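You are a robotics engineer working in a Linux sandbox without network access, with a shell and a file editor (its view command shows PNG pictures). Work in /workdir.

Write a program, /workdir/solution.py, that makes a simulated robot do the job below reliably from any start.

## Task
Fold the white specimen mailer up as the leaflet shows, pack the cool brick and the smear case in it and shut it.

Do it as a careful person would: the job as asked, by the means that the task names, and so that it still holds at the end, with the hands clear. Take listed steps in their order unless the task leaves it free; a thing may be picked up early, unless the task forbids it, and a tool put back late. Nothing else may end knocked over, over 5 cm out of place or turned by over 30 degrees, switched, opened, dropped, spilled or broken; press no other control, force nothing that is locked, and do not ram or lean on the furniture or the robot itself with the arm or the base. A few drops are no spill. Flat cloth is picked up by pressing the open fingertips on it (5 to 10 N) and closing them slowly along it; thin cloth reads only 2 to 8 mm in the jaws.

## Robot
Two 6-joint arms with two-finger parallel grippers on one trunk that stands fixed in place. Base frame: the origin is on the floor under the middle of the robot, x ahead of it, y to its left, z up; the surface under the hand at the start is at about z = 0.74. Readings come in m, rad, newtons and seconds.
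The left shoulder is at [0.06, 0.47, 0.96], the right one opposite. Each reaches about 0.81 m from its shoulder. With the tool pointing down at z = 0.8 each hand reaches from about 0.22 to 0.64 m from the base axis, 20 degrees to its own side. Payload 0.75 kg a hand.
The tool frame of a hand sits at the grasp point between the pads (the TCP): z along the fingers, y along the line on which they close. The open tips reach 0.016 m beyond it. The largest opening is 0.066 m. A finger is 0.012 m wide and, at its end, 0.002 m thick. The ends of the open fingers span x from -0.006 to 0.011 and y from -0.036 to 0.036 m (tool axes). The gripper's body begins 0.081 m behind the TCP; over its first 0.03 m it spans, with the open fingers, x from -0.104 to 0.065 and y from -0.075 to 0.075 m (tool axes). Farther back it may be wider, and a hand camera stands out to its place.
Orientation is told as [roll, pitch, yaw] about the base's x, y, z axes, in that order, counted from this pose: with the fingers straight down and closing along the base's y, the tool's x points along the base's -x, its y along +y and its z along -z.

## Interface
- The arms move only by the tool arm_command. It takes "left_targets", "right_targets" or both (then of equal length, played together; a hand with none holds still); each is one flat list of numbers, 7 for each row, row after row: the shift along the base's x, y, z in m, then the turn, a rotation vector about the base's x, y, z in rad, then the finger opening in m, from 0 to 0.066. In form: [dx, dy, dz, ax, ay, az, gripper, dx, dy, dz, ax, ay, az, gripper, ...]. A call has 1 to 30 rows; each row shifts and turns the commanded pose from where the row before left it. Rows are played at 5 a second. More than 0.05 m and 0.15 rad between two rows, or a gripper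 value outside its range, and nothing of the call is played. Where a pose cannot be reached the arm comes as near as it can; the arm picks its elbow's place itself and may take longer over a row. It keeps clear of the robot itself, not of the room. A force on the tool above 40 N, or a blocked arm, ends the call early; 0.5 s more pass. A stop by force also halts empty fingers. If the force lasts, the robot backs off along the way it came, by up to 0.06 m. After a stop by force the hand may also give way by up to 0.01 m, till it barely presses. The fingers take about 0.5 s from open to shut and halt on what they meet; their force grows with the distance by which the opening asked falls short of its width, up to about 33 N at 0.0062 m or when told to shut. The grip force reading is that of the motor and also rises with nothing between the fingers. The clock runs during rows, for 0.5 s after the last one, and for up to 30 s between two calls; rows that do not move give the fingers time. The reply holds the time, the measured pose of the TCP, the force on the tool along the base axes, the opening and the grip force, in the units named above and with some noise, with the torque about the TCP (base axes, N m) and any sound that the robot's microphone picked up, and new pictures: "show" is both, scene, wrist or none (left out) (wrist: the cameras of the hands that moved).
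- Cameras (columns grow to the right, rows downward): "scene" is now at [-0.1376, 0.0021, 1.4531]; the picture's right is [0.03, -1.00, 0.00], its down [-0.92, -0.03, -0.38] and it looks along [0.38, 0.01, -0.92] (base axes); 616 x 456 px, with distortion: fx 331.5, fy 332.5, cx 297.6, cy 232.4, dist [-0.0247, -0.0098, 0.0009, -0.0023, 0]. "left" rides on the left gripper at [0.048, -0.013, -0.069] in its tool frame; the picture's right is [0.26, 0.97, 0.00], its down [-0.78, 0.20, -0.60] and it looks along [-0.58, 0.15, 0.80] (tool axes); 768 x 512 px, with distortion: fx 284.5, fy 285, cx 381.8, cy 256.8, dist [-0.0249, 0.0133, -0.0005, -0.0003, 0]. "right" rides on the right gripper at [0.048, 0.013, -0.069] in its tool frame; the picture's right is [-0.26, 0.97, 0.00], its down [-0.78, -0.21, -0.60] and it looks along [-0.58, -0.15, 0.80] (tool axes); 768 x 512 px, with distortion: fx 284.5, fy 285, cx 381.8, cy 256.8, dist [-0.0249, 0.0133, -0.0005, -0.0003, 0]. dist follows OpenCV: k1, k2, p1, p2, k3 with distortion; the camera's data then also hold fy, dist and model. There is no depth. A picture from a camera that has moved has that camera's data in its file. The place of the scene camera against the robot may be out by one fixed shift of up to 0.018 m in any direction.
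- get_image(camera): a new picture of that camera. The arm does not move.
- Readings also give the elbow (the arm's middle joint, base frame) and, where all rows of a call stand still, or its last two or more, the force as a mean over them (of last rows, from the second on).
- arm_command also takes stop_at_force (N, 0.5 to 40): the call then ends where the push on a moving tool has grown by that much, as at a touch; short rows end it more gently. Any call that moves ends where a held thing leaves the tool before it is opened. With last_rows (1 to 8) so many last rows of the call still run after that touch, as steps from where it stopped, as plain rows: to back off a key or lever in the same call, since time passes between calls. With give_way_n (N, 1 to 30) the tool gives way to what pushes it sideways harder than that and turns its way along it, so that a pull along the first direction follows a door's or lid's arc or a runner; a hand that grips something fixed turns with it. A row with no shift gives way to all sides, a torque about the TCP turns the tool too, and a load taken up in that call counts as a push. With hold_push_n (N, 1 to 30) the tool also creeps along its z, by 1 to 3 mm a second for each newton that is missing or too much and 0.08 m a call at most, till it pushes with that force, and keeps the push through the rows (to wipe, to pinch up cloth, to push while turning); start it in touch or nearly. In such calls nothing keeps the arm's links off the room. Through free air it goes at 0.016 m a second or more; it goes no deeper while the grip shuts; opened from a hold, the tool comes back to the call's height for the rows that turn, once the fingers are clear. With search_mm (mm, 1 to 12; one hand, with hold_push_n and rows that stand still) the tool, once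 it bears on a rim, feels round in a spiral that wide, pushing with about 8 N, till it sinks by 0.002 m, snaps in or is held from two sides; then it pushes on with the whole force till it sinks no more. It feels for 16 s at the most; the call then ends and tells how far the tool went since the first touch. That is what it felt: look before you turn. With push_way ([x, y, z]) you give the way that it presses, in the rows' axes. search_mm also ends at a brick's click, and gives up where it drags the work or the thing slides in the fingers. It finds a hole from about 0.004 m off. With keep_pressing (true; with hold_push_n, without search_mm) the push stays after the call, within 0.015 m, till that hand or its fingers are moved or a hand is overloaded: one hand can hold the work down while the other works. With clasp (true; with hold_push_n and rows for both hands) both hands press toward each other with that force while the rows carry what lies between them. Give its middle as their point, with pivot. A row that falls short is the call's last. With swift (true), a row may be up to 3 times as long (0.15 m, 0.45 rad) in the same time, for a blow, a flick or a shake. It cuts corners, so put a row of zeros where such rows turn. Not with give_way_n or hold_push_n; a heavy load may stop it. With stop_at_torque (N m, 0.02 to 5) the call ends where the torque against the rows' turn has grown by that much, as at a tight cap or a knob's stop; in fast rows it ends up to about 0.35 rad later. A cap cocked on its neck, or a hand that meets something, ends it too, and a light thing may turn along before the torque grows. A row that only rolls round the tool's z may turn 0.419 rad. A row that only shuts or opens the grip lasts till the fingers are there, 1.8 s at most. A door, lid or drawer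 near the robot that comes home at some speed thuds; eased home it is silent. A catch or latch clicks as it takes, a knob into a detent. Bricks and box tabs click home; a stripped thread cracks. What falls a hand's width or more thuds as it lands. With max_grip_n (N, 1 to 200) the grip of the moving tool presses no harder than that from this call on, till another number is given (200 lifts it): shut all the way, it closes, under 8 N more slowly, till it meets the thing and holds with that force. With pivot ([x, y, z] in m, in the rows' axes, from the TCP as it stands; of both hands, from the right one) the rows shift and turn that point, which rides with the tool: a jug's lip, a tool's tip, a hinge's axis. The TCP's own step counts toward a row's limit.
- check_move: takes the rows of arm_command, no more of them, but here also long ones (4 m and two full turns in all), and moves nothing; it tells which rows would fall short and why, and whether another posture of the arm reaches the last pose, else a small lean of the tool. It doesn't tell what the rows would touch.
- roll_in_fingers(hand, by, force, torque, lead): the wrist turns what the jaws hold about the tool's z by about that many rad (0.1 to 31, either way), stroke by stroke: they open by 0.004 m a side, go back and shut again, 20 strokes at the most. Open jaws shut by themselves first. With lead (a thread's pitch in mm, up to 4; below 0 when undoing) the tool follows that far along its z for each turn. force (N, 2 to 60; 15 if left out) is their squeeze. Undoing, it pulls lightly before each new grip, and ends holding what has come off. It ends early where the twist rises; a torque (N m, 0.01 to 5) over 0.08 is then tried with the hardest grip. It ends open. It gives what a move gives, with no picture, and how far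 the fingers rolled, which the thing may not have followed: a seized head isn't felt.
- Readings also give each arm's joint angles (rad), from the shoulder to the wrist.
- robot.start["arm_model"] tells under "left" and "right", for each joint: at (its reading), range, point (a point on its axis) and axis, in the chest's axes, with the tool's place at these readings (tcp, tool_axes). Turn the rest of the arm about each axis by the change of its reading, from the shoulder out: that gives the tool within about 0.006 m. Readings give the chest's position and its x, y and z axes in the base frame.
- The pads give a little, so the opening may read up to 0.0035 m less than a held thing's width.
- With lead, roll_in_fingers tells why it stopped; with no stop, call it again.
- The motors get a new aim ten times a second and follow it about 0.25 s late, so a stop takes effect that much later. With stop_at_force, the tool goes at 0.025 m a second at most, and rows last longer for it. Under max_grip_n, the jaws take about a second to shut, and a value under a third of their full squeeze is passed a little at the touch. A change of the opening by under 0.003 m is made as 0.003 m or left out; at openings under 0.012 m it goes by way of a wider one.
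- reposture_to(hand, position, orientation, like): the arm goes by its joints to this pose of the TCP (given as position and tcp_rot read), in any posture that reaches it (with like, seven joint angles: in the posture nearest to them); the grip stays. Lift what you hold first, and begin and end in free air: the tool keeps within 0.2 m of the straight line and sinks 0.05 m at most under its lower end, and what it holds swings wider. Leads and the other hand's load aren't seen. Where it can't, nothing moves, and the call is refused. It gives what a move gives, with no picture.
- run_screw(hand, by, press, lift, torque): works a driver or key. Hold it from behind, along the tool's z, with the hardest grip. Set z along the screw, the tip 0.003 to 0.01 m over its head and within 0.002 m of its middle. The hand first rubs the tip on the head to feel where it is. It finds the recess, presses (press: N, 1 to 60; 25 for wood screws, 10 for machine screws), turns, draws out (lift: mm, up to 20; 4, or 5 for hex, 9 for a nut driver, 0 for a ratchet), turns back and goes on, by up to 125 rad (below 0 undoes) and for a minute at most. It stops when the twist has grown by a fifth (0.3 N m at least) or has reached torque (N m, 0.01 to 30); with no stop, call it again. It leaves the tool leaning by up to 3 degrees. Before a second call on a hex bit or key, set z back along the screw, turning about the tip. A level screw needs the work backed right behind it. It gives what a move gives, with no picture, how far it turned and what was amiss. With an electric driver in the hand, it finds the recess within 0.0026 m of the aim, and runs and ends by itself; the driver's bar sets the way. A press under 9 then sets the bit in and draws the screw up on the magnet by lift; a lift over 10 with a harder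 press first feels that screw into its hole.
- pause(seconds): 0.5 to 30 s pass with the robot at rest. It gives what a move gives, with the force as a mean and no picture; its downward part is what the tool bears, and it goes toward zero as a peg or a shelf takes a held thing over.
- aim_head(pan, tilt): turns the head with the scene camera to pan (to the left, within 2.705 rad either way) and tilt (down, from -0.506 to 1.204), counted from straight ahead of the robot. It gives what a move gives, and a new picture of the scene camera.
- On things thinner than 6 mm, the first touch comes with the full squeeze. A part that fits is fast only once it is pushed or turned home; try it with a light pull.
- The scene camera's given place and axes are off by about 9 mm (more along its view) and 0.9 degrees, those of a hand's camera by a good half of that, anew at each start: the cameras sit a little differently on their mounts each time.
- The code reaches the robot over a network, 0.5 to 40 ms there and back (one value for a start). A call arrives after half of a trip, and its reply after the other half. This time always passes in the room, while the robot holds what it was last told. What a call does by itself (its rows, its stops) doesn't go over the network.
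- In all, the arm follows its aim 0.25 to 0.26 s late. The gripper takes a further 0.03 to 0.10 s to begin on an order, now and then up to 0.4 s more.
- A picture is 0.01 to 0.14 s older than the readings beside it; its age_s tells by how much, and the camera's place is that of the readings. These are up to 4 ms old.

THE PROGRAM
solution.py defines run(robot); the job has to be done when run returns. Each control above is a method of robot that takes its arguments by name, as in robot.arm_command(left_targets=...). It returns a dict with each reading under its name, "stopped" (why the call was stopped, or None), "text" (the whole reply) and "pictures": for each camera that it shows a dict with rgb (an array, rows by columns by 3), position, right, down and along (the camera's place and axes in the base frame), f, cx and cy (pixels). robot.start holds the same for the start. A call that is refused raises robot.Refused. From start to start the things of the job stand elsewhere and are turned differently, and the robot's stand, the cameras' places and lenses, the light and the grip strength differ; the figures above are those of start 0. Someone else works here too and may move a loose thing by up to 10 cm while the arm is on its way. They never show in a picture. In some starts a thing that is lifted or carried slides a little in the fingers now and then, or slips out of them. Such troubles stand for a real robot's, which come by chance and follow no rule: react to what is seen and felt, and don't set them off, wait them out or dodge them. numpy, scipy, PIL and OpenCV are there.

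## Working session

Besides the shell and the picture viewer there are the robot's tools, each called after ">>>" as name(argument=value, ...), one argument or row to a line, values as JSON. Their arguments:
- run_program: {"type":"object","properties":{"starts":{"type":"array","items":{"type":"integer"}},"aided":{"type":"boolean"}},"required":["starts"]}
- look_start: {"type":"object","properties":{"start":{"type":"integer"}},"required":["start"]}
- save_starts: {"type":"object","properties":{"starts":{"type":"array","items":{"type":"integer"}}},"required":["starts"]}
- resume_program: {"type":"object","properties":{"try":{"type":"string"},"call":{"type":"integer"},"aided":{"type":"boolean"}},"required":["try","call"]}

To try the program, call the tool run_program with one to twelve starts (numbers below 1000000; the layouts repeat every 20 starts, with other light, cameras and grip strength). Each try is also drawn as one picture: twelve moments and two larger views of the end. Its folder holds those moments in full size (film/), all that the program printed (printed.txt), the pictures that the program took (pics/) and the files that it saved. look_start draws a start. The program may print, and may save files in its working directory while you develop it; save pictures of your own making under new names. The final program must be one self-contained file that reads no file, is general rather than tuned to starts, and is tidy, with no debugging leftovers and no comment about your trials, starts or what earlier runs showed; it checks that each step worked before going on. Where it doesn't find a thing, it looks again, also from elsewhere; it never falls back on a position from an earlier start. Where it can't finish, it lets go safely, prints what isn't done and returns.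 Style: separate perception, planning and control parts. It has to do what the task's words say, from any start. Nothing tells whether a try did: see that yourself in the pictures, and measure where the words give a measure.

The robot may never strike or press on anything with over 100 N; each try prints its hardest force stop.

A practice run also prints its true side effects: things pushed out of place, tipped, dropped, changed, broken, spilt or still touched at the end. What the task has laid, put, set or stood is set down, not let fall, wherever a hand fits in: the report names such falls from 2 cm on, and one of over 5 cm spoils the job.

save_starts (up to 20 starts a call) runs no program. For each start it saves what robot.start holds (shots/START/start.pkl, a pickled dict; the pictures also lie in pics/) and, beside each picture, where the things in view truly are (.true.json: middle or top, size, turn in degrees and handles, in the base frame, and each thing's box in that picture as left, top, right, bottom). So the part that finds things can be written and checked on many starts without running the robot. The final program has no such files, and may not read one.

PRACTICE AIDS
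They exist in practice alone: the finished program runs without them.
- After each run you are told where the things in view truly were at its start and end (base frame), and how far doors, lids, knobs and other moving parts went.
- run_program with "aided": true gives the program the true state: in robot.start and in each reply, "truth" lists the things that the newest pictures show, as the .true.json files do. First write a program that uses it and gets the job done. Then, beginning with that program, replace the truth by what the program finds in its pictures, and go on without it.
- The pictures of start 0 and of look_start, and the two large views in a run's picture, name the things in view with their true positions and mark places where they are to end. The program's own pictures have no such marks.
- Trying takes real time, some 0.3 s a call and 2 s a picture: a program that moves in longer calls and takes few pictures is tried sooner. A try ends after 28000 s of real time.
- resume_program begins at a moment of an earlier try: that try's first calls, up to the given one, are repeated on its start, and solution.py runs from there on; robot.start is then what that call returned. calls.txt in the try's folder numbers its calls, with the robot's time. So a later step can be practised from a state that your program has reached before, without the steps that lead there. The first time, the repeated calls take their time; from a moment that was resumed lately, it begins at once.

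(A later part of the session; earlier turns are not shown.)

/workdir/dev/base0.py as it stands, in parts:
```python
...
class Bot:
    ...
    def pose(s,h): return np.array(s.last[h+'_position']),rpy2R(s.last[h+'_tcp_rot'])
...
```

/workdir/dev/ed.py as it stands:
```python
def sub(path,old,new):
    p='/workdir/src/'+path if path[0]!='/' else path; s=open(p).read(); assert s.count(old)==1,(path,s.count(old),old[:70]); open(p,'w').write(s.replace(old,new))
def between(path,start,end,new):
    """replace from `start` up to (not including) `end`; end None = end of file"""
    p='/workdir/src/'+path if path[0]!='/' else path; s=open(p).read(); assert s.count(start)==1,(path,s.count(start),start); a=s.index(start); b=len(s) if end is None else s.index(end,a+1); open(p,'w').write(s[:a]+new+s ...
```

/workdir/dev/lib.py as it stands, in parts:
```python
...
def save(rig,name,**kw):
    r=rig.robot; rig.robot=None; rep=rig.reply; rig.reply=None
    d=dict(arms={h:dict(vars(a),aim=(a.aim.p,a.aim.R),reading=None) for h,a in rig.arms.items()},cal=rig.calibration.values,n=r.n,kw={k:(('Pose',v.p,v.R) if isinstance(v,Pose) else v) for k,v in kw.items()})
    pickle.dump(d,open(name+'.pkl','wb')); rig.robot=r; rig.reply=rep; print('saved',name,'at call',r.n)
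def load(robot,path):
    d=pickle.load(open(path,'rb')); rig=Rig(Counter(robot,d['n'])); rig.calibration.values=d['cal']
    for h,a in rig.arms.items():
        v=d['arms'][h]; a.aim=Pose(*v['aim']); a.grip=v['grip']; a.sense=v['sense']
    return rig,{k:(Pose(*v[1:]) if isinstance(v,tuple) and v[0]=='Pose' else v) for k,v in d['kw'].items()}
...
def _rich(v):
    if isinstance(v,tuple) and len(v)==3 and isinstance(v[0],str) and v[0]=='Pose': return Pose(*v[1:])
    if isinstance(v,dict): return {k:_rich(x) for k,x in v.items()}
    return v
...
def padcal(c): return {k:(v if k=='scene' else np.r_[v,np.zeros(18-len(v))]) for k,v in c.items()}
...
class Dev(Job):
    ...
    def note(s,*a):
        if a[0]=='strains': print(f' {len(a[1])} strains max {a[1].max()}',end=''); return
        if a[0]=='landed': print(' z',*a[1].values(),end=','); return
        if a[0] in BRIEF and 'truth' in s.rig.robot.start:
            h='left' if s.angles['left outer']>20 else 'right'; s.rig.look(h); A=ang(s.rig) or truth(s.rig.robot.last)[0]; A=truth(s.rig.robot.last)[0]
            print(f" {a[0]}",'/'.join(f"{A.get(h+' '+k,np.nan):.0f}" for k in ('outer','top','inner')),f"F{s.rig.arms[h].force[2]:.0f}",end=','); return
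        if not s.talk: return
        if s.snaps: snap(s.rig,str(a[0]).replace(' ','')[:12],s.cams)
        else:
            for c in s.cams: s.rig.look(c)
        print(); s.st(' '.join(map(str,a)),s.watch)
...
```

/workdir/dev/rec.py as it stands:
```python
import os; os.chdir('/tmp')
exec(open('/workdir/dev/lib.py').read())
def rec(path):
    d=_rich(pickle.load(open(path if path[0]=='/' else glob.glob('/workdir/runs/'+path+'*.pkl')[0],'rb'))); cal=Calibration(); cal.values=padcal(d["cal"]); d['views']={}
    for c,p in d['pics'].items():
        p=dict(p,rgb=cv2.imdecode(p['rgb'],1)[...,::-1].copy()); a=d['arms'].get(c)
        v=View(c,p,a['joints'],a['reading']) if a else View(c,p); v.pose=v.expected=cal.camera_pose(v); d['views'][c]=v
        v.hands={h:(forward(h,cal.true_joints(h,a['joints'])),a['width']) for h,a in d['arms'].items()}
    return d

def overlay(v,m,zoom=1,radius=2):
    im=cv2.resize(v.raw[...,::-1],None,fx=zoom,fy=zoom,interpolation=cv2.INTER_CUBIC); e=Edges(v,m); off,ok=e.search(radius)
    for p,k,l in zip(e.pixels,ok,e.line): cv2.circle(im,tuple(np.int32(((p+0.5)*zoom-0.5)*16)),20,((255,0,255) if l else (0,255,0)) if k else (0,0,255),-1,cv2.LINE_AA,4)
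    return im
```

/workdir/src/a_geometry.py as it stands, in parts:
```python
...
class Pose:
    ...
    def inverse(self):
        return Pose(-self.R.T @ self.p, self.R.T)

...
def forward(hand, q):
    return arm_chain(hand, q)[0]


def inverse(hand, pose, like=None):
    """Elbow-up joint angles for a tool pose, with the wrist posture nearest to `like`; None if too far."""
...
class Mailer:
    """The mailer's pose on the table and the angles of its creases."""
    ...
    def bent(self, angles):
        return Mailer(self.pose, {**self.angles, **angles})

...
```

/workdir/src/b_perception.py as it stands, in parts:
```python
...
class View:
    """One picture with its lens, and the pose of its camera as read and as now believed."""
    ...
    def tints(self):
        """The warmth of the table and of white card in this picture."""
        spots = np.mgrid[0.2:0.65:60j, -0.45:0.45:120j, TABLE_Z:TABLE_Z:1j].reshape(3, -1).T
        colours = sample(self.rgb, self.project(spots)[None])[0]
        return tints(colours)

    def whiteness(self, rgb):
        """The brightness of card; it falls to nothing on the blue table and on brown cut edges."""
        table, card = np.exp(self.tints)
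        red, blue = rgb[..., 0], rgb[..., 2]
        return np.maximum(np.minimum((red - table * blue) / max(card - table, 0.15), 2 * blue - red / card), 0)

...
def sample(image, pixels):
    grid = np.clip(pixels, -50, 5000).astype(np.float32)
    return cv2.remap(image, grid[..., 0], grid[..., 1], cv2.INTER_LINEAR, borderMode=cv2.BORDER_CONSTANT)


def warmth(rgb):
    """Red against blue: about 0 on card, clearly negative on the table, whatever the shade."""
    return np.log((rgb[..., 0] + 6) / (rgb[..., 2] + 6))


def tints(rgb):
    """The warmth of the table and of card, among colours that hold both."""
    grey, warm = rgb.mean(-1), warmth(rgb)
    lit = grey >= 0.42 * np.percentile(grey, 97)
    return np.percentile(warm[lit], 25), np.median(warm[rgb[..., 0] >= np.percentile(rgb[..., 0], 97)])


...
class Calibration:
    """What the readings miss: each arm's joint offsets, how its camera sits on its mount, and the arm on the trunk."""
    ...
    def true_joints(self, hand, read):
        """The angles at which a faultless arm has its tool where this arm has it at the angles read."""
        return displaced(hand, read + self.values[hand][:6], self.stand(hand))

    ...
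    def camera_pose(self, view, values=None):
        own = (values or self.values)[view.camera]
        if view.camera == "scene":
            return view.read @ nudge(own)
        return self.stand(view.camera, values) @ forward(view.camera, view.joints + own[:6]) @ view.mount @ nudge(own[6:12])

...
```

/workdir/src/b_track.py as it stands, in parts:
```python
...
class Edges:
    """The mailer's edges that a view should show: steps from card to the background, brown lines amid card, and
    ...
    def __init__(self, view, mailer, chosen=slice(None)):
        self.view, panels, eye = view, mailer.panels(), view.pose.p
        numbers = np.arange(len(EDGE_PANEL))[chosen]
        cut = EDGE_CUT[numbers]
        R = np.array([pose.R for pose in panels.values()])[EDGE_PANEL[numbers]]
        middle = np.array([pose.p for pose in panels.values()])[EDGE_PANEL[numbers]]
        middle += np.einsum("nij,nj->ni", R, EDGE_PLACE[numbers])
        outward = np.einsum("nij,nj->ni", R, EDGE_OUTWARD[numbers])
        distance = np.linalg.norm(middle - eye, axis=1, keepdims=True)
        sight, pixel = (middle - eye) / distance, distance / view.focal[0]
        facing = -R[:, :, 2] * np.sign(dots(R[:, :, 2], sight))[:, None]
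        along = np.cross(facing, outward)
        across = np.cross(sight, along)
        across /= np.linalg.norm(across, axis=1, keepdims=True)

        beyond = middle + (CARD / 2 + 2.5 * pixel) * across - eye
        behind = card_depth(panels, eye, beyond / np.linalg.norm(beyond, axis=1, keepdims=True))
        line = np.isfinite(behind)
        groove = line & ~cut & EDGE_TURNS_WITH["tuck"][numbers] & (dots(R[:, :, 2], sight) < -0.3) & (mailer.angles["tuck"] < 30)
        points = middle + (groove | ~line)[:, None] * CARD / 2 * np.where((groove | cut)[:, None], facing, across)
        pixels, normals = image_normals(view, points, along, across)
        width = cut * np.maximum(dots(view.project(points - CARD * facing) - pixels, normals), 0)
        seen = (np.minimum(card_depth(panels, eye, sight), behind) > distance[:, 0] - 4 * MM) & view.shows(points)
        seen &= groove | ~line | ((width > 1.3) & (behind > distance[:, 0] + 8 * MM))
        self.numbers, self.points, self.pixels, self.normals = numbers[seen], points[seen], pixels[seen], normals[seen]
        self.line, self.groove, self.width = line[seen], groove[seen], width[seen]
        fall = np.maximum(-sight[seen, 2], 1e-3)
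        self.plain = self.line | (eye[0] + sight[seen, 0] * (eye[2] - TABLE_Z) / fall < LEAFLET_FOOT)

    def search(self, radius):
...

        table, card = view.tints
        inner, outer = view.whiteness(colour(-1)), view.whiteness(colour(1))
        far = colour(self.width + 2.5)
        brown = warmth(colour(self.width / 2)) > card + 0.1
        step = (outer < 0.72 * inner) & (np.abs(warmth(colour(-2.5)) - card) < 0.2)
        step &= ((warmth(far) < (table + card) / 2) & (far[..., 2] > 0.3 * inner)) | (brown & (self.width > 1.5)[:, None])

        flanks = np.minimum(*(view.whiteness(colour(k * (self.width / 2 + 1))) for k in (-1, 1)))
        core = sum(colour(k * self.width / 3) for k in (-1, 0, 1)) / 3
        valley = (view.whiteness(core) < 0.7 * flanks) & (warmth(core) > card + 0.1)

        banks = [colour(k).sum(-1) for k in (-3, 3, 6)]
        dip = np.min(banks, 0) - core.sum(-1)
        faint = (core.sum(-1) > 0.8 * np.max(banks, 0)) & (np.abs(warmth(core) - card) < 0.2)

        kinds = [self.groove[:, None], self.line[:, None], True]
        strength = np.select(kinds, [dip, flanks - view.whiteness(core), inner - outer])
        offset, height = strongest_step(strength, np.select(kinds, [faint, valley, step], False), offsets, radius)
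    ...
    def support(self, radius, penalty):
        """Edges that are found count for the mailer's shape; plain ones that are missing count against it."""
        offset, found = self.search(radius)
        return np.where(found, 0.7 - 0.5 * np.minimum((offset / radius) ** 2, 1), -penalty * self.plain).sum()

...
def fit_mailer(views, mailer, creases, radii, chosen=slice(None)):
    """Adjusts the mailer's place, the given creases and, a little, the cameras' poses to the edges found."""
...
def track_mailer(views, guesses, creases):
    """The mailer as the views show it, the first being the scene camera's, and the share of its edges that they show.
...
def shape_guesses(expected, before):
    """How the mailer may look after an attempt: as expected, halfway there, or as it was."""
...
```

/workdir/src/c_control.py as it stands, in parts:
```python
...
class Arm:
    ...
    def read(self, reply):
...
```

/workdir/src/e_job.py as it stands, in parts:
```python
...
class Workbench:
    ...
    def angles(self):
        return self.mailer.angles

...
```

```bash
cd /workdir; cat > /tmp/t1.py <<'EOF'
exec(open('/workdir/dev/rec.py').read())
d=rec('133_start514/m_'); V=[d['views'][c] for c in ('scene','left','right')]
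C=list(d['creases']); m0=Mailer(d['prior']['pose'],d['prior']['angles'])
m,cert=track_mailer(V,shape_guesses(m0,d['before']),C)
print(cert,{c:round(m.angles[c]) for c in C})
for a in range(-30,130,6):
    mm_=m.bent({'left front ear':a}); ch=EDGE_TURNS_WITH['left front ear']
    print(a,[round(Edges(v,mm_,ch).support(3,0.3),1) for v in V],[len(Edges(v,mm_,ch).pixels) for v in V],[round(Edges(v,mm_).support(3,1.2),1) for v in V],round(sum(Edges(v,mm_).support(3,1.2) for v in V),1))
rows=[]
for a in (m.angles['left front ear'],90):
    mm_=m.bent({'left front ear':a})
    rows.append(np.hstack([overlay(V[0],mm_,5)[5*190:5*190+500,5*215:5*335]]+[overlay(V[1],mm_,2)[::-1,::-1][480:980,200:1000],overlay(V[2],mm_,2)[::-1,::-1][480:980,400:900]]))
cv2.imwrite('/tmp/a.png',np.vstack(rows))
EOF
python3 /tmp/t1.py
```

```text
Traceback (most recent call last):
  File "/tmp/t1.py", line 2, in <module>
    d=rec('133_start514/m_'); V=[d['views'][c] for c in ('scene','left','right')]
                                 ~~~~~~~~~~^^^
KeyError: 'right'
```

View /tmp/a.png

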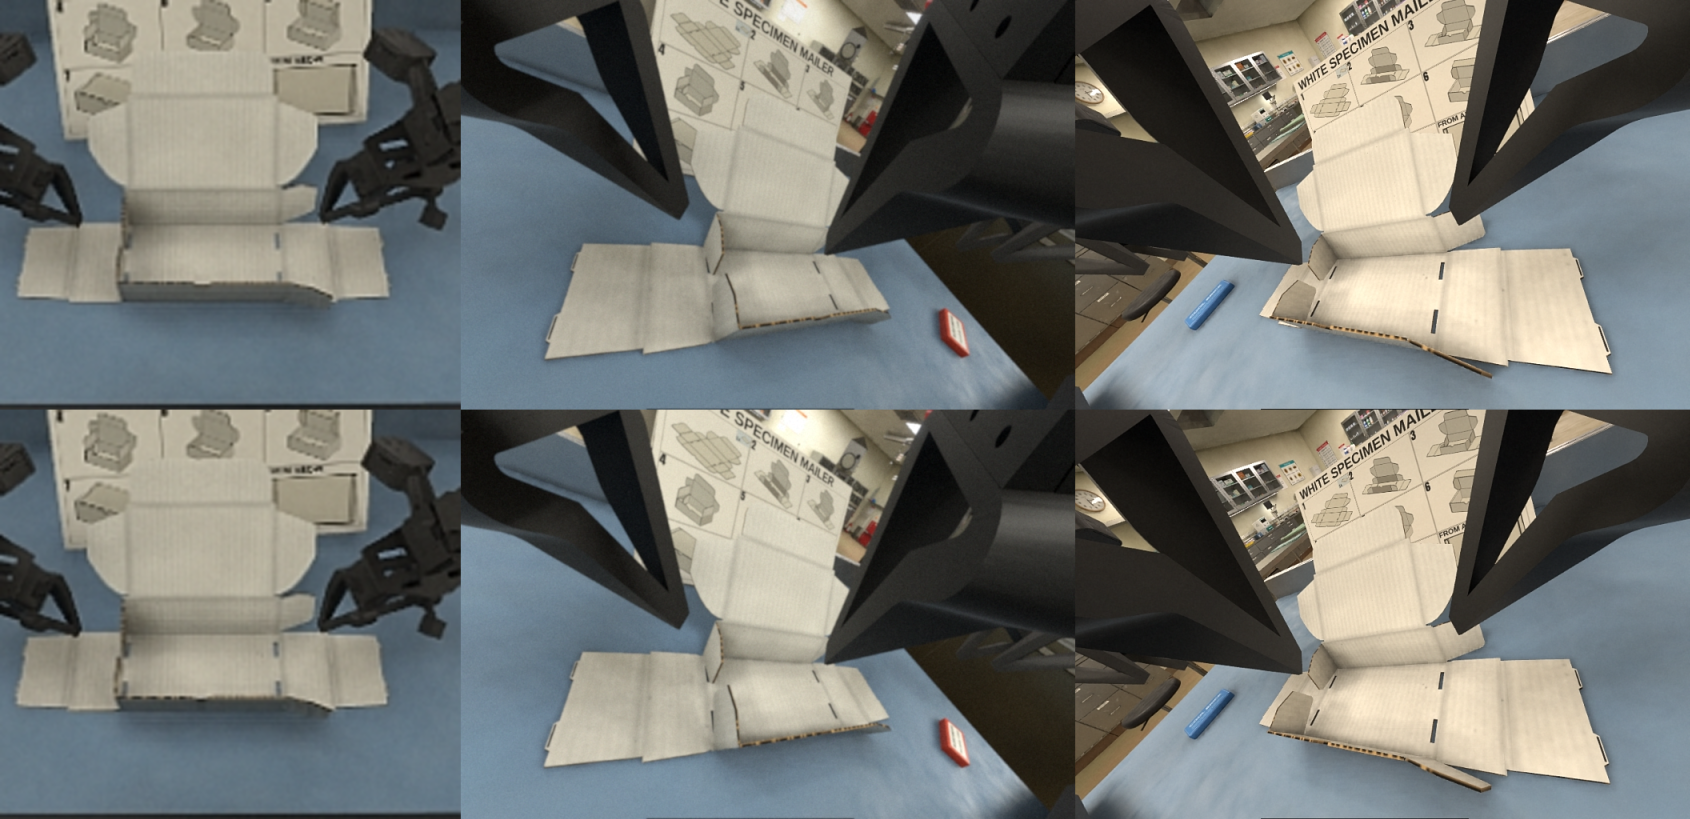

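```bash
cd /workdir; cat runs/131_start514/pics/246_left.json; sed -n 240,250p runs/131_start514/calls.txt | cut -c1-120; cat >> dev/rec.py <<'EOF'
def views_of(run,names,sibling,widths=None):
    """views from a built run's saved pictures, with the calibration of a sibling run"""
    S=pickle.load(open(f'/workdir/runs/{sibling}/states.pkl','rb')); cal=Calibration(); cal.values=padcal(_rich(S[max(S)])['cal'])
    ref={}
    for f in sorted(glob.glob(f'/workdir/runs/{sibling}/m_*.pkl'))[:1]: ref=rec(f)['views']
    V=[]; hands={}
    for n in names:
        c=n.split('_')[1]; p=json.load(open(f'/workdir/runs/{run}/pics/{n}.json')); p['rgb']=cv2.imread(f'/workdir/runs/{run}/pics/{n}.png')[...,::-1].copy()
        v=View(c,p)
        if c!='scene':
            tool=v.read@ref[c].mount.inverse(); q=inverse(c,tool); v=View(c,p,q,tool); hands[c]=(forward(c,cal.true_joints(c,q)),(widths or {}).get(c,OPEN))
        v.pose=v.expected=cal.camera_pose(v); V.append(v)
    for v in V: v.hands=hands
    return V
EOF
cat > /tmp/t1.py <<'EOF'
exec(open('/workdir/dev/rec.py').read())
d=rec('133_start514/m_')
for n in (245,262,313):
    V=views_of('131_start514',[f'{n}_scene',f'{n+1}_left',f'{n+2}_right'],'132_start514')
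    C=list(d['creases']); m0=Mailer(d['prior']['pose'],d['prior']['angles'])
    m,cert=track_mailer(V,shape_guesses(m0,d['before']),C)
    print(cert,{c:round(m.angles[c]) for c in C})
for a in range(-30,130,6):
    mm_=m.bent({'left front ear':a}); ch=EDGE_TURNS_WITH['left front ear']
    print(a,np.array([Edges(v,mm_,ch).support(3,0.3) for v in V]),[len(Edges(v,mm_,ch).pixels) for v in V],np.array([Edges(v,mm_).support(3,1.2) for v in V]),round(sum(Edges(v,mm_).support(3,1.2) for v in V),1))
rows=[]
for a in (m.angles['left front ear'],90):
    mm_=m.bent({'left front ear':a})
    rows.append(np.hstack([overlay(V[0],mm_,5)[5*190:5*190+500,5*215:5*335]]+[overlay(V[1],mm_,2)[::-1,::-1][480:980,200:1000],overlay(V[2],mm_,2)[::-1,::-1][480:980,400:900]]))
cv2.imwrite('/tmp/a.png',np.vstack(rows))
EOF
python3 /tmp/t1.py
```

```text
{"position": [0.2853, 0.1952, 0.9732], "right": [0.3283, 0.8238, -0.4622], "down": [0.6722, 0.14, 0.7271], "along": [0.6636, -0.5494, -0.5078], "f": 284.5, "cx": 381.8, "cy": 256.8, "fy": 285.0, "dist": [-0.0249, 0.0133, -0.0005, -0.0003, 0], "model": "radial", "age_s": 0.04}240 599.7 s arm_command
241 610.2 s pause
242 612.9 s arm_command
243 614.4 s arm_command
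244 617.3 s arm_command
245 621.3 s arm_command
246 621.3 s get_image
247 621.3 s get_image
248 621.4 s get_image
249 638.9 s arm_command
250 638.9 s get_image
0.8599079942516354 {'left back ear': 90, 'left front ear': 87, 'front': 79, 'back': 79, 'lid': -30}
0.8000403181694669 {'left back ear': 85, 'left front ear': -1, 'front': 76, 'back': 79, 'lid': -29}
0.8176831723027376 {'left back ear': 90, 'left front ear': 87, 'front': 72, 'back': 79, 'lid': -29}
-30 [-3.1  -6.2  -6.71] [18, 24, 25] [50.32 37.17 77.23] 164.7
-24 [-1.66 -5.43 -6.64] [16, 23, 25] [53.07 39.74 79.19] 172.0
-18 [ 0.25 -4.84 -7.2 ] [15, 22, 24] [58.37 40.53 80.53] 179.4
-12 [ 7.58 -3.9  -6.9 ] [15, 21, 23] [73.11 41.89 85.51] 200.5
-6 [ 9.9  -0.56 -6.3 ] [15, 16, 21] [78.22 50.15 99.02] 227.4
0 [ 8.17 -4.29 -5.95] [13, 16, 22] [ 80.69  46.96 100.27] 227.9
6 [ 5.8   3.86 -2.  ] [9, 30, 20] [ 78.32  54.21 107.53] 240.1
12 [3.52 2.97 2.08] [6, 28, 20] [ 76.04  53.31 113.11] 242.5
18 [2.2  2.5  3.06] [4, 27, 20] [ 74.72  52.85 117.09] 244.6
24 [1.49 2.4  1.46] [3, 27, 20] [ 74.01  52.74 115.08] 241.8
30 [0.88 1.84 0.75] [2, 26, 20] [ 73.4   52.19 113.47] 239.1
36 [ 0.09  1.84 -0.35] [2, 26, 20] [ 71.71  52.19 112.18] 236.1
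42 [ 0.22  3.64 -0.57] [1, 20, 20] [ 72.74  59.39 111.26] 243.4
48 [ 0.    3.64 -0.96] [0, 20, 20] [ 72.52  59.39 111.56] 243.5
54 [ 0.    3.64 -1.73] [0, 20, 20] [ 72.52  59.39 111.49] 243.4
60 [ 0.    3.64 -5.12] [0, 20, 20] [ 72.52  59.39 103.6 ] 235.5
66 [-0.3   3.64 -5.16] [1, 20, 20] [ 71.32  59.39 103.56] 234.3
72 [-0.3   3.64 -3.67] [1, 20, 15] [ 71.32  59.39 109.55] 240.3
78 [-0.3   4.15 -3.75] [1, 20, 15] [ 71.32  60.79 109.47] 241.6
84 [-0.3   5.48 -2.96] [1, 20, 15] [ 71.32  63.02 111.16] 245.5
90 [-0.3   5.5  -2.86] [1, 20, 15] [ 71.32  63.04 111.25] 245.6
96 [-0.3   4.14 -4.73] [1, 20, 19] [ 71.32  60.79 103.68] 235.8
102 [-0.3   3.64 -5.27] [1, 20, 20] [ 71.32  59.39 102.24] 233.0
108 [-0.3   3.64 -6.  ] [1, 20, 20] [ 71.32  59.39 100.62] 231.3
114 [-0.3   3.64 -6.  ] [1, 20, 20] [ 71.32  59.39 100.62] 231.3
120 [-0.3   3.64 -6.  ] [1, 20, 20] [ 71.32  59.39 100.62] 231.3
126 [-0.3   3.64 -7.8 ] [1, 20, 26] [71.32 59.39 93.42] 224.1
```

View /tmp/a.png

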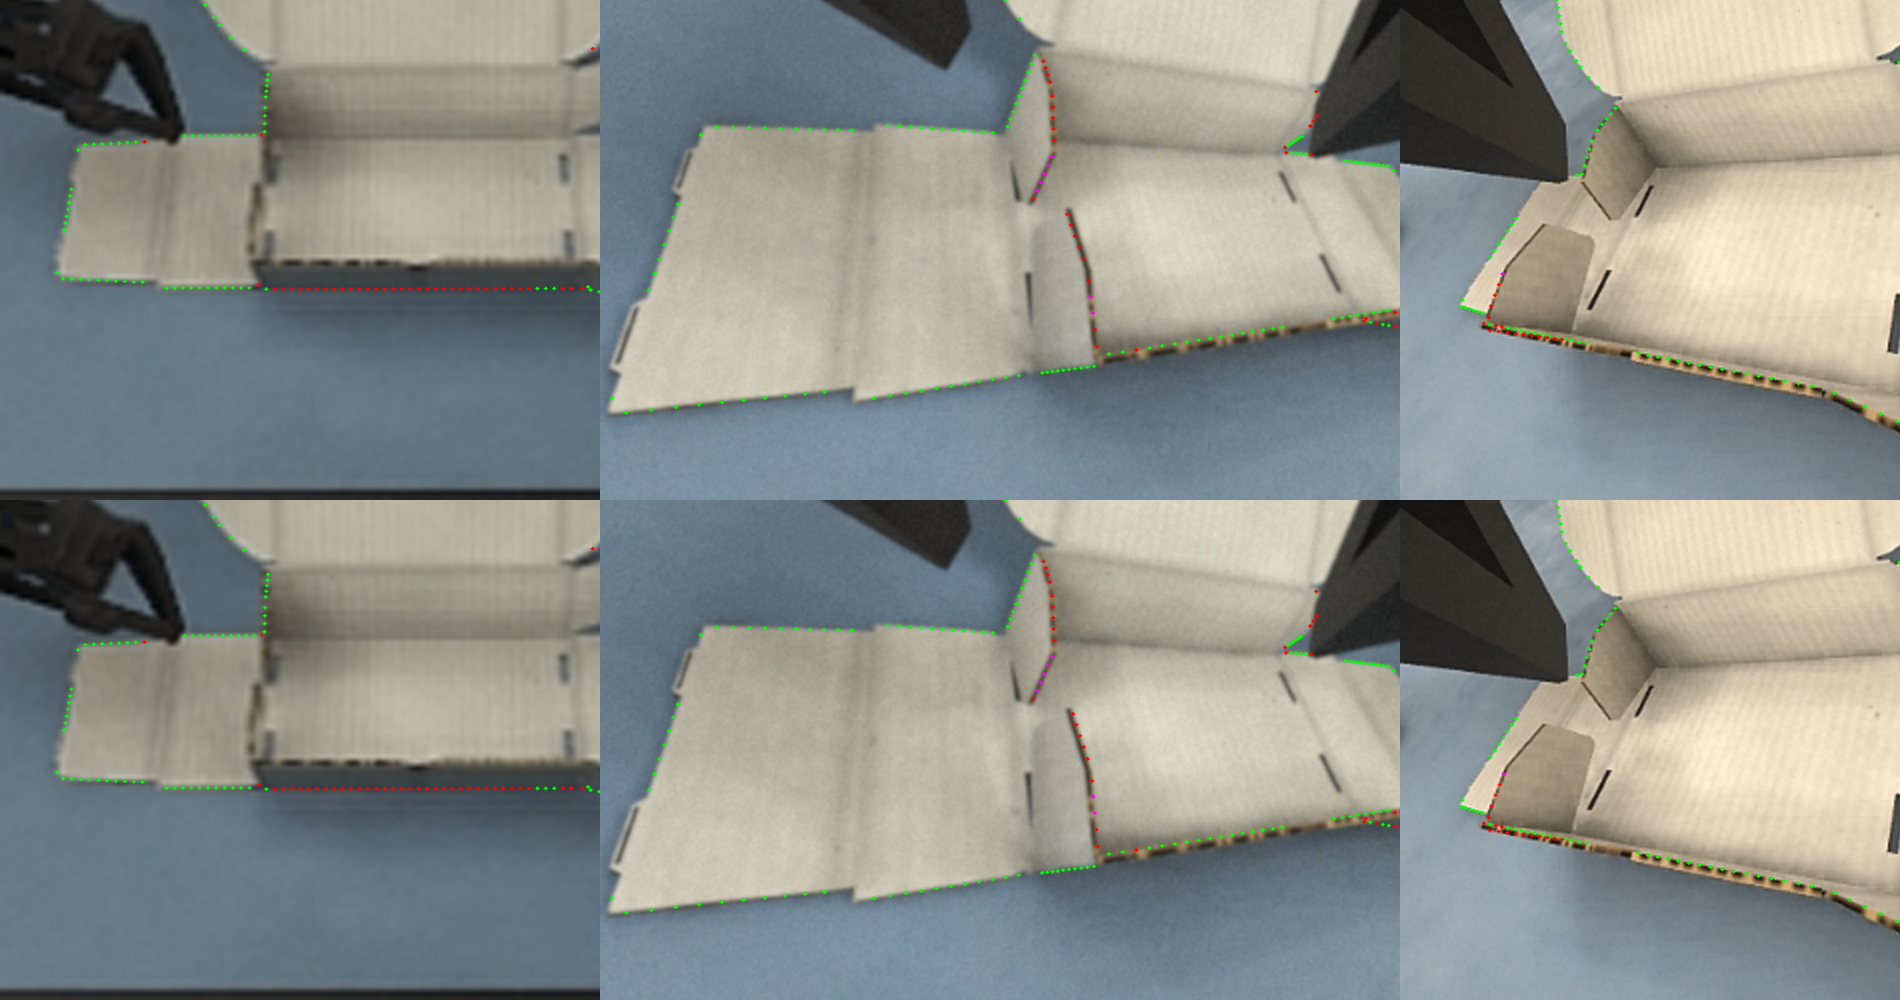

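```bash
cd /workdir; ls runs/*/m_*.pkl | sed 's/_start.*//' | sort | uniq -c | tr '\n' ' '; cat > /tmp/idx.py <<'EOF'
import glob,pickle
idx={}
for f in sorted(glob.glob('/workdir/runs/*/m_*.pkl')):
    if int(f.split('/')[3][:3])<85: continue
    d=pickle.load(open(f,'rb')); idx[f]=dict(creases=list(d['creases']),truth=d['B'] is not None,cams=list(d['pics']),A=d['A'])
pickle.dump(idx,open('/workdir/dev/idx.pkl','wb'))
print(len(idx),sum(v['truth'] for v in idx.values()),sum(v['truth'] and any('ear' in c for c in v['creases']) for v in idx.values()),sum(any('ear' in c for c in v['creases']) for v in idx.values()))
EOF
python3 /tmp/idx.py
```

```text
     31 runs/070      55 runs/071       1 runs/073       1 runs/074       1 runs/075       1 runs/076       1 runs/077       1 runs/078      28 runs/079       6 runs/080     135 runs/082       1 runs/083     172 runs/086     190 runs/087      36 runs/089      14 runs/093     255 runs/094      34 runs/096       5 runs/102       4 runs/103       5 runs/104      19 runs/105       7 runs/106       2 runs/107       5 runs/108       7 runs/114       3 runs/115       2 runs/116       3 runs/117     381 runs/118       3 runs/125       3 runs/126      91 runs/132       1 runs/133 1242 840 88 137
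```

```bash
cd /workdir; cat > /tmp/t2.py <<'EOF'
import sys
exec(open('/workdir/dev/rec.py').read())
src=open('/workdir/src/b_track.py').read().replace('width > 1.3','width > 0.5'); exec(src)
idx=pickle.load(open('/workdir/dev/idx.pkl','rb'))
files=[f for f,v in idx.items() if v['truth'] and len(v['cams'])==3 and v['A'].get('left front ear',0)>60 and v['A'].get('left outer',0)<10][::2]
print(len(files))
rows=[]
for n,f in enumerate(files):
    d=rec(f); V=[d['views'][c] for c in ('scene','left','right')]
    m=Mailer(d['B'],{**d['prior']['angles'],**d['A']}); m=fit_mailer(V,m,[],(8,5,3,2))
    for k,v in enumerate(V):
        e=Edges(v,m); s=e.line&~e.groove
        if not s.any(): continue
        P,N,W=e.pixels[s],e.normals[s],e.width[s]; tangent=N[:,None,::-1]*(1,-1); card=v.tints[1]
        for off in (0,-8,8):
            offsets=np.arange(-1.5,1.6,0.5)+off
            def colour(shift):
                pixels=P[:,None]+(offsets+np.reshape(shift,(-1,1)))[...,None]*N[:,None]
                return sum(sample(v.rgb,pixels+j*tangent) for j in (-2,0,2))/3
            fl=[colour(j*(W/2+1)) for j in (-1,1)]; fl2=[colour(j*(W/2+2)) for j in (-1,1)]
            core=sum(colour(j*W/3) for j in (-1,0,1))/3
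            r=v.whiteness(core)/(np.minimum(*map(v.whiteness,fl))+1e-3); r2=v.whiteness(core)/(np.minimum(*map(v.whiteness,fl2))+1e-3)
            b=r2.argmin(1); i=np.arange(len(P))
            rows.append(np.c_[np.full(len(P),n),np.full(len(P),k),np.full(len(P),off),W,r[i,b],r2[i,b],warmth(core)[i,b]-card,(warmth(core)-np.maximum(*map(warmth,fl2)))[i,b],(warmth(core)-sum(map(warmth,fl2))/2)[i,b],np.minimum(*map(v.whiteness,fl2))[i,b]])
np.save('/tmp/lines.npy',np.vstack(rows))
EOF
time python3 /tmp/t2.py; python3 - <<'EOF'
import numpy as np
np.set_printoptions(precision=2,suppress=True,linewidth=200)
R=np.load('/tmp/lines.npy')
for cam in (0,1):
  for lo,hi in ((0.5,0.9),(0.9,1.3),(1.3,2),(2,3),(3,9)):
    s=((R[:,1]>0)==cam)&(R[:,3]>lo)&(R[:,3]<=hi); p=R[s&(R[:,2]==0)]; q=R[s&(R[:,2]!=0)]
    if len(p)<10: continue
    print(cam,lo,hi,len(p),'r',np.percentile(p[:,4],(10,50,90)),'r2',np.percentile(p[:,5],(10,50,90)),'w',np.percentile(p[:,6],(10,50,90)),'wrel',np.percentile(p[:,8],(10,50,90)),'| neg r2',np.percentile(q[:,5],(1,5,50)))
    for nm,t in (('old',lambda x:(x[:,4]<0.7)&(x[:,6]>0.1)),('a',lambda x:(x[:,5]<0.7)&(x[:,6]>0.03)),('b',lambda x:(x[:,5]<0.8)&(x[:,6]>0.0)),('c',lambda x:(x[:,5]<0.8)&(x[:,8]>0.0)),('d',lambda x:(x[:,5]<0.8)&(x[:,6]>-0.03)),('e',lambda x:(x[:,5]<0.8))): print(f'     {nm} {t(p).mean():.2f}/{t(q).mean():.3f}',end='')
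    print()
EOF
```

```text
128
0 0.5 0.9 1688 r [0.92 1.01 1.1 ] r2 [0.91 1.05 1.17] w [-0.01  0.02  0.06] wrel [-0.01  0.03  0.06] | neg r2 [0.96 1.   1.07]
     old 0.00/0.000     a 0.00/0.000     b 0.02/0.000     c 0.02/0.000     d 0.02/0.000     e 0.02/0.001
0 0.9 1.3 6289 r [0.81 0.96 1.11] r2 [0.69 0.9  1.15] w [-0.01  0.05  0.08] wrel [-0.01  0.05  0.07] | neg r2 [0.96 0.99 1.02]
     old 0.00/0.000     a 0.12/0.000     b 0.30/0.000     c 0.30/0.000     d 0.31/0.000     e 0.32/0.004
1 0.5 0.9 158 r [0.84 0.93 0.99] r2 [0.8  0.91 0.98] w [0.02 0.05 0.08] wrel [0.   0.02 0.04] | neg r2 [0.77 0.98 1.  ]
     old 0.00/0.000     a 0.00/0.000     b 0.09/0.000     c 0.09/0.000     d 0.09/0.000     e 0.09/0.013
1 0.9 1.3 1964 r [0.8  0.89 1.01] r2 [0.76 0.86 1.  ] w [0.03 0.06 0.1 ] wrel [0.01 0.03 0.06] | neg r2 [0.94 0.98 1.01]
     old 0.00/0.001     a 0.02/0.001     b 0.24/0.001     c 0.24/0.001     d 0.24/0.001     e 0.24/0.003
1 1.3 2 1423 r [0.78 0.88 1.  ] r2 [0.73 0.85 0.98] w [0.05 0.09 0.14] wrel [0.02 0.06 0.1 ] | neg r2 [0.81 0.96 1.01]
     old 0.01/0.001     a 0.05/0.002     b 0.28/0.007     c 0.28/0.007     d 0.28/0.007     e 0.28/0.008
1 2 3 3445 r [0.45 0.65 1.  ] r2 [0.41 0.59 1.  ] w [0.04 0.15 0.24] wrel [0.01 0.14 0.21] | neg r2 [0.55 0.87 1.02]
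     old 0.54/0.010     a 0.75/0.019     b 0.84/0.028     c 0.84/0.028     d 0.84/0.028     e 0.84/0.038
1 3 9 10311 r [0.45 0.65 1.09] r2 [0.42 0.6  1.12] w [0.   0.21 0.28] wrel [-0.    0.2   0.27] | neg r2 [0.   0.52 1.03]
     old 0.57/0.047     a 0.68/0.065     b 0.72/0.077     c 0.72/0.078     d 0.72/0.077     e 0.73/0.107
real	0m16.810s
user	0m16.845s
sys	0m0.120s
```

```bash
cd /workdir; cp -r src snaps/s087 2>/dev/null; cat > dev/regress.py <<'EOF'
"""python3 dev/regress.py TRACKFILE OUT stride [offset]: tracker against the truth on recorded measurements"""
import sys,time,os
os.environ['OMP_NUM_THREADS']=os.environ['OPENBLAS_NUM_THREADS']='1'
exec(open('/workdir/dev/rec.py').read()); cv2.setNumThreads(1)
exec(open(sys.argv[1]).read())
idx=pickle.load(open('/workdir/dev/idx.pkl','rb')); out={}
files=[f for f,v in idx.items() if v['truth'] and v['creases']]
files=[f for k,f in enumerate(files) if k%int(sys.argv[3])==int((sys.argv+[0])[4]) or any('ear' in c and idx[f]['A'].get(c,0)>50 for c in idx[f]['creases'])]
for f in files:
    d=rec(f); V=[d['views'][c] for c in ('scene','left','right') if c in d['views']]; t=time.time()
    C=[c for c in d['creases'] if not c.endswith('top')]; m0=Mailer(d['prior']['pose'],d['prior']['angles'])
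    m,cert=track_mailer(V,shape_guesses(m0,d['before']),C)
    out[f]=dict(cert=cert,dp=(m.pose.p-d['B'].p)[:2]*1000,err={c:m.angles[c]-d['A'][c] for c in C if c in d['A']},A=d['A'],t=time.time()-t)
    pickle.dump(out,open(sys.argv[2],'wb'))
print(len(out))
EOF
python3 - <<'EOF'
exec(open('/workdir/dev/ed.py').read())
sub('b_track.py','((width > 1.3) & (behind','((width > 0.9) & (behind')
sub('b_track.py',"self.plain = self.line | (eye[0] + sight[seen, 0] * (eye[2] - TABLE_Z) / fall < LEAFLET_FOOT)",
 "before_table = eye[0] + sight[seen, 0] * (eye[2] - TABLE_Z) / fall < LEAFLET_FOOT\n        self.plain = np.where(self.line, self.groove | (self.width > 1.3), before_table)")
sub('b_track.py',"colour(k * (self.width / 2 + 1))","colour(k * (self.width / 2 + 2))")
sub('b_track.py',"valley = (view.whiteness(core) < 0.7 * flanks) & (warmth(core) > card + 0.1)",
 "depth = 0.07 * np.minimum(self.width, 3)[:, None]\n        valley = (view.whiteness(core) < (1 - depth) * flanks) & (warmth(core) > card + 0.03)")
EOF
cp src/b_track.py /tmp/track_new.py
nohup python3 dev/regress.py /workdir/snaps/s086/b_track.py /tmp/reg_old.pkl 3 > /tmp/reg_old.txt 2>&1 &
nohup python3 dev/regress.py /tmp/track_new.py /tmp/reg_new.pkl 3 > /tmp/reg_new.txt 2>&1 &
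ls runs/131_start513/pics | grep png | tr '\n' ' '; grep -n click runs/131_start513/calls.txt | head; cat runs/132_start513/full.txt | cut -c1-300 | sed -n 8,20p
```

```text
000_left.png 000_right.png 000_scene.png 004_scene.png 006_scene.png 009_left.png 013_left.png 016_left.png 020_left.png 023_left.png 027_left.png 030_left.png 035_right.png 039_right.png 042_right.png 046_right.png 049_right.png 053_right.png 056_right.png 060_scene.png 061_scene.png 062_scene.png 064_left.png 078_left.png 081_right.png 095_right.png 099_scene.png 1001_scene.png 1041_scene.png 1042_left.png 1043_right.png 1045_scene.png 1086_scene.png 1087_left.png 1088_right.png 1091_scene.png 1098_scene.png 1099_left.png 109_scene.png 1100_right.png 1102_scene.png 110_left.png 111_right.png 1142_scene.png 1143_left.png 1144_right.png 115_scene.png 123_scene.png 124_left.png 125_right.png 127_scene.png 130_scene.png 131_right.png 143_scene.png 144_right.png 156_scene.png 157_right.png 168_scene.png 169_right.png 187_scene.png 188_left.png 189_right.png 193_scene.png 202_scene.png 203_left.png 204_right.png 207_scene.png 226_scene.png 227_left.png 228_right.png 231_scene.png 255_scene.png 256_left.png 257_right.png 260_scene.png 267_scene.png 268_left.png 269_right.png 271_scene.png 287_scene.png 288_left.png 289_right.png 292_scene.png 312_scene.png 313_left.png 314_right.png 316_scene.png 335_scene.png 336_left.png 337_right.png 339_scene.png 356_scene.png 357_left.png 358_right.png 360_scene.png 374_scene.png 375_left.png 376_right.png 378_scene.png 392_scene.png 393_left.png 394_right.png 396_scene.png 440_scene.png 441_left.png 442_right.png 445_scene.png 452_scene.png 453_left.png 454_right.png 456_scene.png 499_scene.png 500_left.png 501_right.png 504_scene.png 511_scene.png 512_left.png 513_right.png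 515_scene.png 556_scene.png 557_left.png 558_right.png 560_scene.png 602_scene.png 603_left.png 604_right.png 607_scene.png 614_scene.png 615_left.png 616_right.png 618_scene.png 659_scene.png 660_left.png 661_right.png 663_scene.png 679_scene.png 680_left.png 681_right.png 683_scene.png 725_scene.png 726_left.png 727_right.png 730_scene.png 737_scene.png 738_left.png 739_right.png 741_scene.png 782_scene.png 783_left.png 784_right.png 787_scene.png 794_scene.png 795_left.png 796_right.png 798_scene.png 839_scene.png 840_left.png 841_right.png 843_scene.png 885_scene.png 886_left.png 887_right.png 890_scene.png 897_scene.png 898_left.png 899_right.png 901_scene.png 941_scene.png 942_left.png 943_right.png 945_scene.png 985_scene.png 986_left.png 987_right.png 990_scene.png 997_scene.png 998_left.png 999_right.png @155 crease front wall: z 0.0 -0.9, #168 402 2 -2°; z 0.3, #190 401 3 -3° front=34 back=36 lid=2;
@190 fold back wall up: z 0.0 -1.2, #203 404 1 -1°; z 0.0, #230 397 0 -3° front=35 back=86 lid=-30 LBE=-29 RBE=-28;
@230 fold front wall up: z 0.1, #251 398 -1 -3° front=86 back=87 lid=-29 LFE=-13 LBE=-28 RFE=-12 RBE=-28;
@251 fold left ears in: z -0.8, #274 398 0 -3° front=78 back=79 lid=-31 LFE=89 LBE=91;
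@274 fold right ears in: z 0.2, #296 398 -1 -3° front=79 back=79 lid=-31 RFE=89 RBE=90;
@296 stand walls upright: z 0.2, #316 398 -1 -3° front=87 back=88 lid=-30;
@316 make right wall: z 0.3, z -0.5, #334 399 0 -3° front=87 back=88 lid=-31 RO=-2 RI=12;
@334 make right wall AGAIN: z 0.5, #352 398 0 -3° front=87 back=88 lid=-31 RO=48 RI=14;
@352 make right wall AGAIN: z 0.4, squared 89/99/26 F17, half 89/98/58 F3, gripped 90/70/110 F1, <376 click, click> #383 403 6 -2° front=87 back=88 lid=-33 RO=90 RI=98;
@383 make right wall AGAIN: z -3.8, #396 403 6 -2° front=88 back=89 lid=-32 RO=90 RI=97;
@396 make left wall: z -0.8, z 0.8, #414 402 5 -2° front=88 back=89 lid=-33 LO=4 LI=2;
@414 make left wall AGAIN: z -0.4, #432 402 5 -2° front=88 back=89 lid=-32 LO=50 LI=12;
@432 make left wall AGAIN: z -0.6, squared 90/100/25 F18, half 89/98/60 F3, gripped 90/74/106 F0, <456 click, click> #463 405 4 -1° front=88 back=90 lid=-32 LO=89 LI=93;
```

```bash
cd /workdir; cat > /tmp/tri.py <<'EOF'
import cv2,numpy as np,sys
R=f'/workdir/runs/{sys.argv[1]}/pics/'
rows=[]
for n in map(int,sys.argv[2:]):
    s=cv2.imread(R+f'{n:03d}_scene.png'); l=cv2.imread(R+f'{n+1:03d}_left.png'); r=cv2.imread(R+f'{n+2:03d}_right.png')
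    im=np.hstack([cv2.resize(s[180:290,220:400],(491,300),interpolation=cv2.INTER_CUBIC),l[::-1,::-1][212:,80:680],r[::-1,::-1][212:,150:750]]).copy()
    cv2.putText(im,str(n),(5,25),0,0.8,(0,255,255),2); rows.append(im)
cv2.imwrite('/tmp/a.png',np.vstack(rows))
EOF
python3 /tmp/tri.py 131_start513 356 374 392 440 499; sed -n 395,441p runs/131_start513/calls.txt | cut -c1-40 | tr '\n' ';'
```

```text
395 1008.5 s arm_command;396 1010.9 s arm_command;397 1014.1 s arm_command;398 1014.1 s get_image;399 1014.2 s get_image;400 1014.2 s get_image;401 1024.6 s arm_command;402 1030.0 s arm_command;403 1030.0 s get_image;404 1031.5 s arm_command;405 1033.0 s arm_command;406 1035.3 s arm_command;407 1036.8 s arm_command;408 1042.0 s arm_command;409 1047.2 s arm_command;410 1047.3 s get_image;411 1047.3 s get_image;412 1047.4 s get_image;413 1052.8 s arm_command;414 1052.9 s get_image;415 1054.3 s arm_command;416 1056.2 s arm_command;417 1059.6 s arm_command;418 1061.8 s arm_command;419 1067.3 s arm_command;420 1073.9 s arm_command;421 1079.5 s arm_command;422 1085.0 s pause;423 1091.6 s arm_command;424 1093.7 s arm_command;425 1097.3 s pause;426 1104.0 s arm_command;427 1104.7 s arm_command;428 1106.1 s arm_command;429 1108.2 s arm_command;430 1109.9 s arm_command;431 1114.9 s arm_command;432 1116.1 s arm_command;433 1122.0 s arm_command;434 1123.0 s arm_command;435 1125.0 s arm_command;436 1127.8 s arm_command;437 1129.1 s arm_command;438 1134.9 s arm_command;439 1135.9 s arm_command;440 1137.7 s arm_command;441 1140.5 s arm_command;
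```

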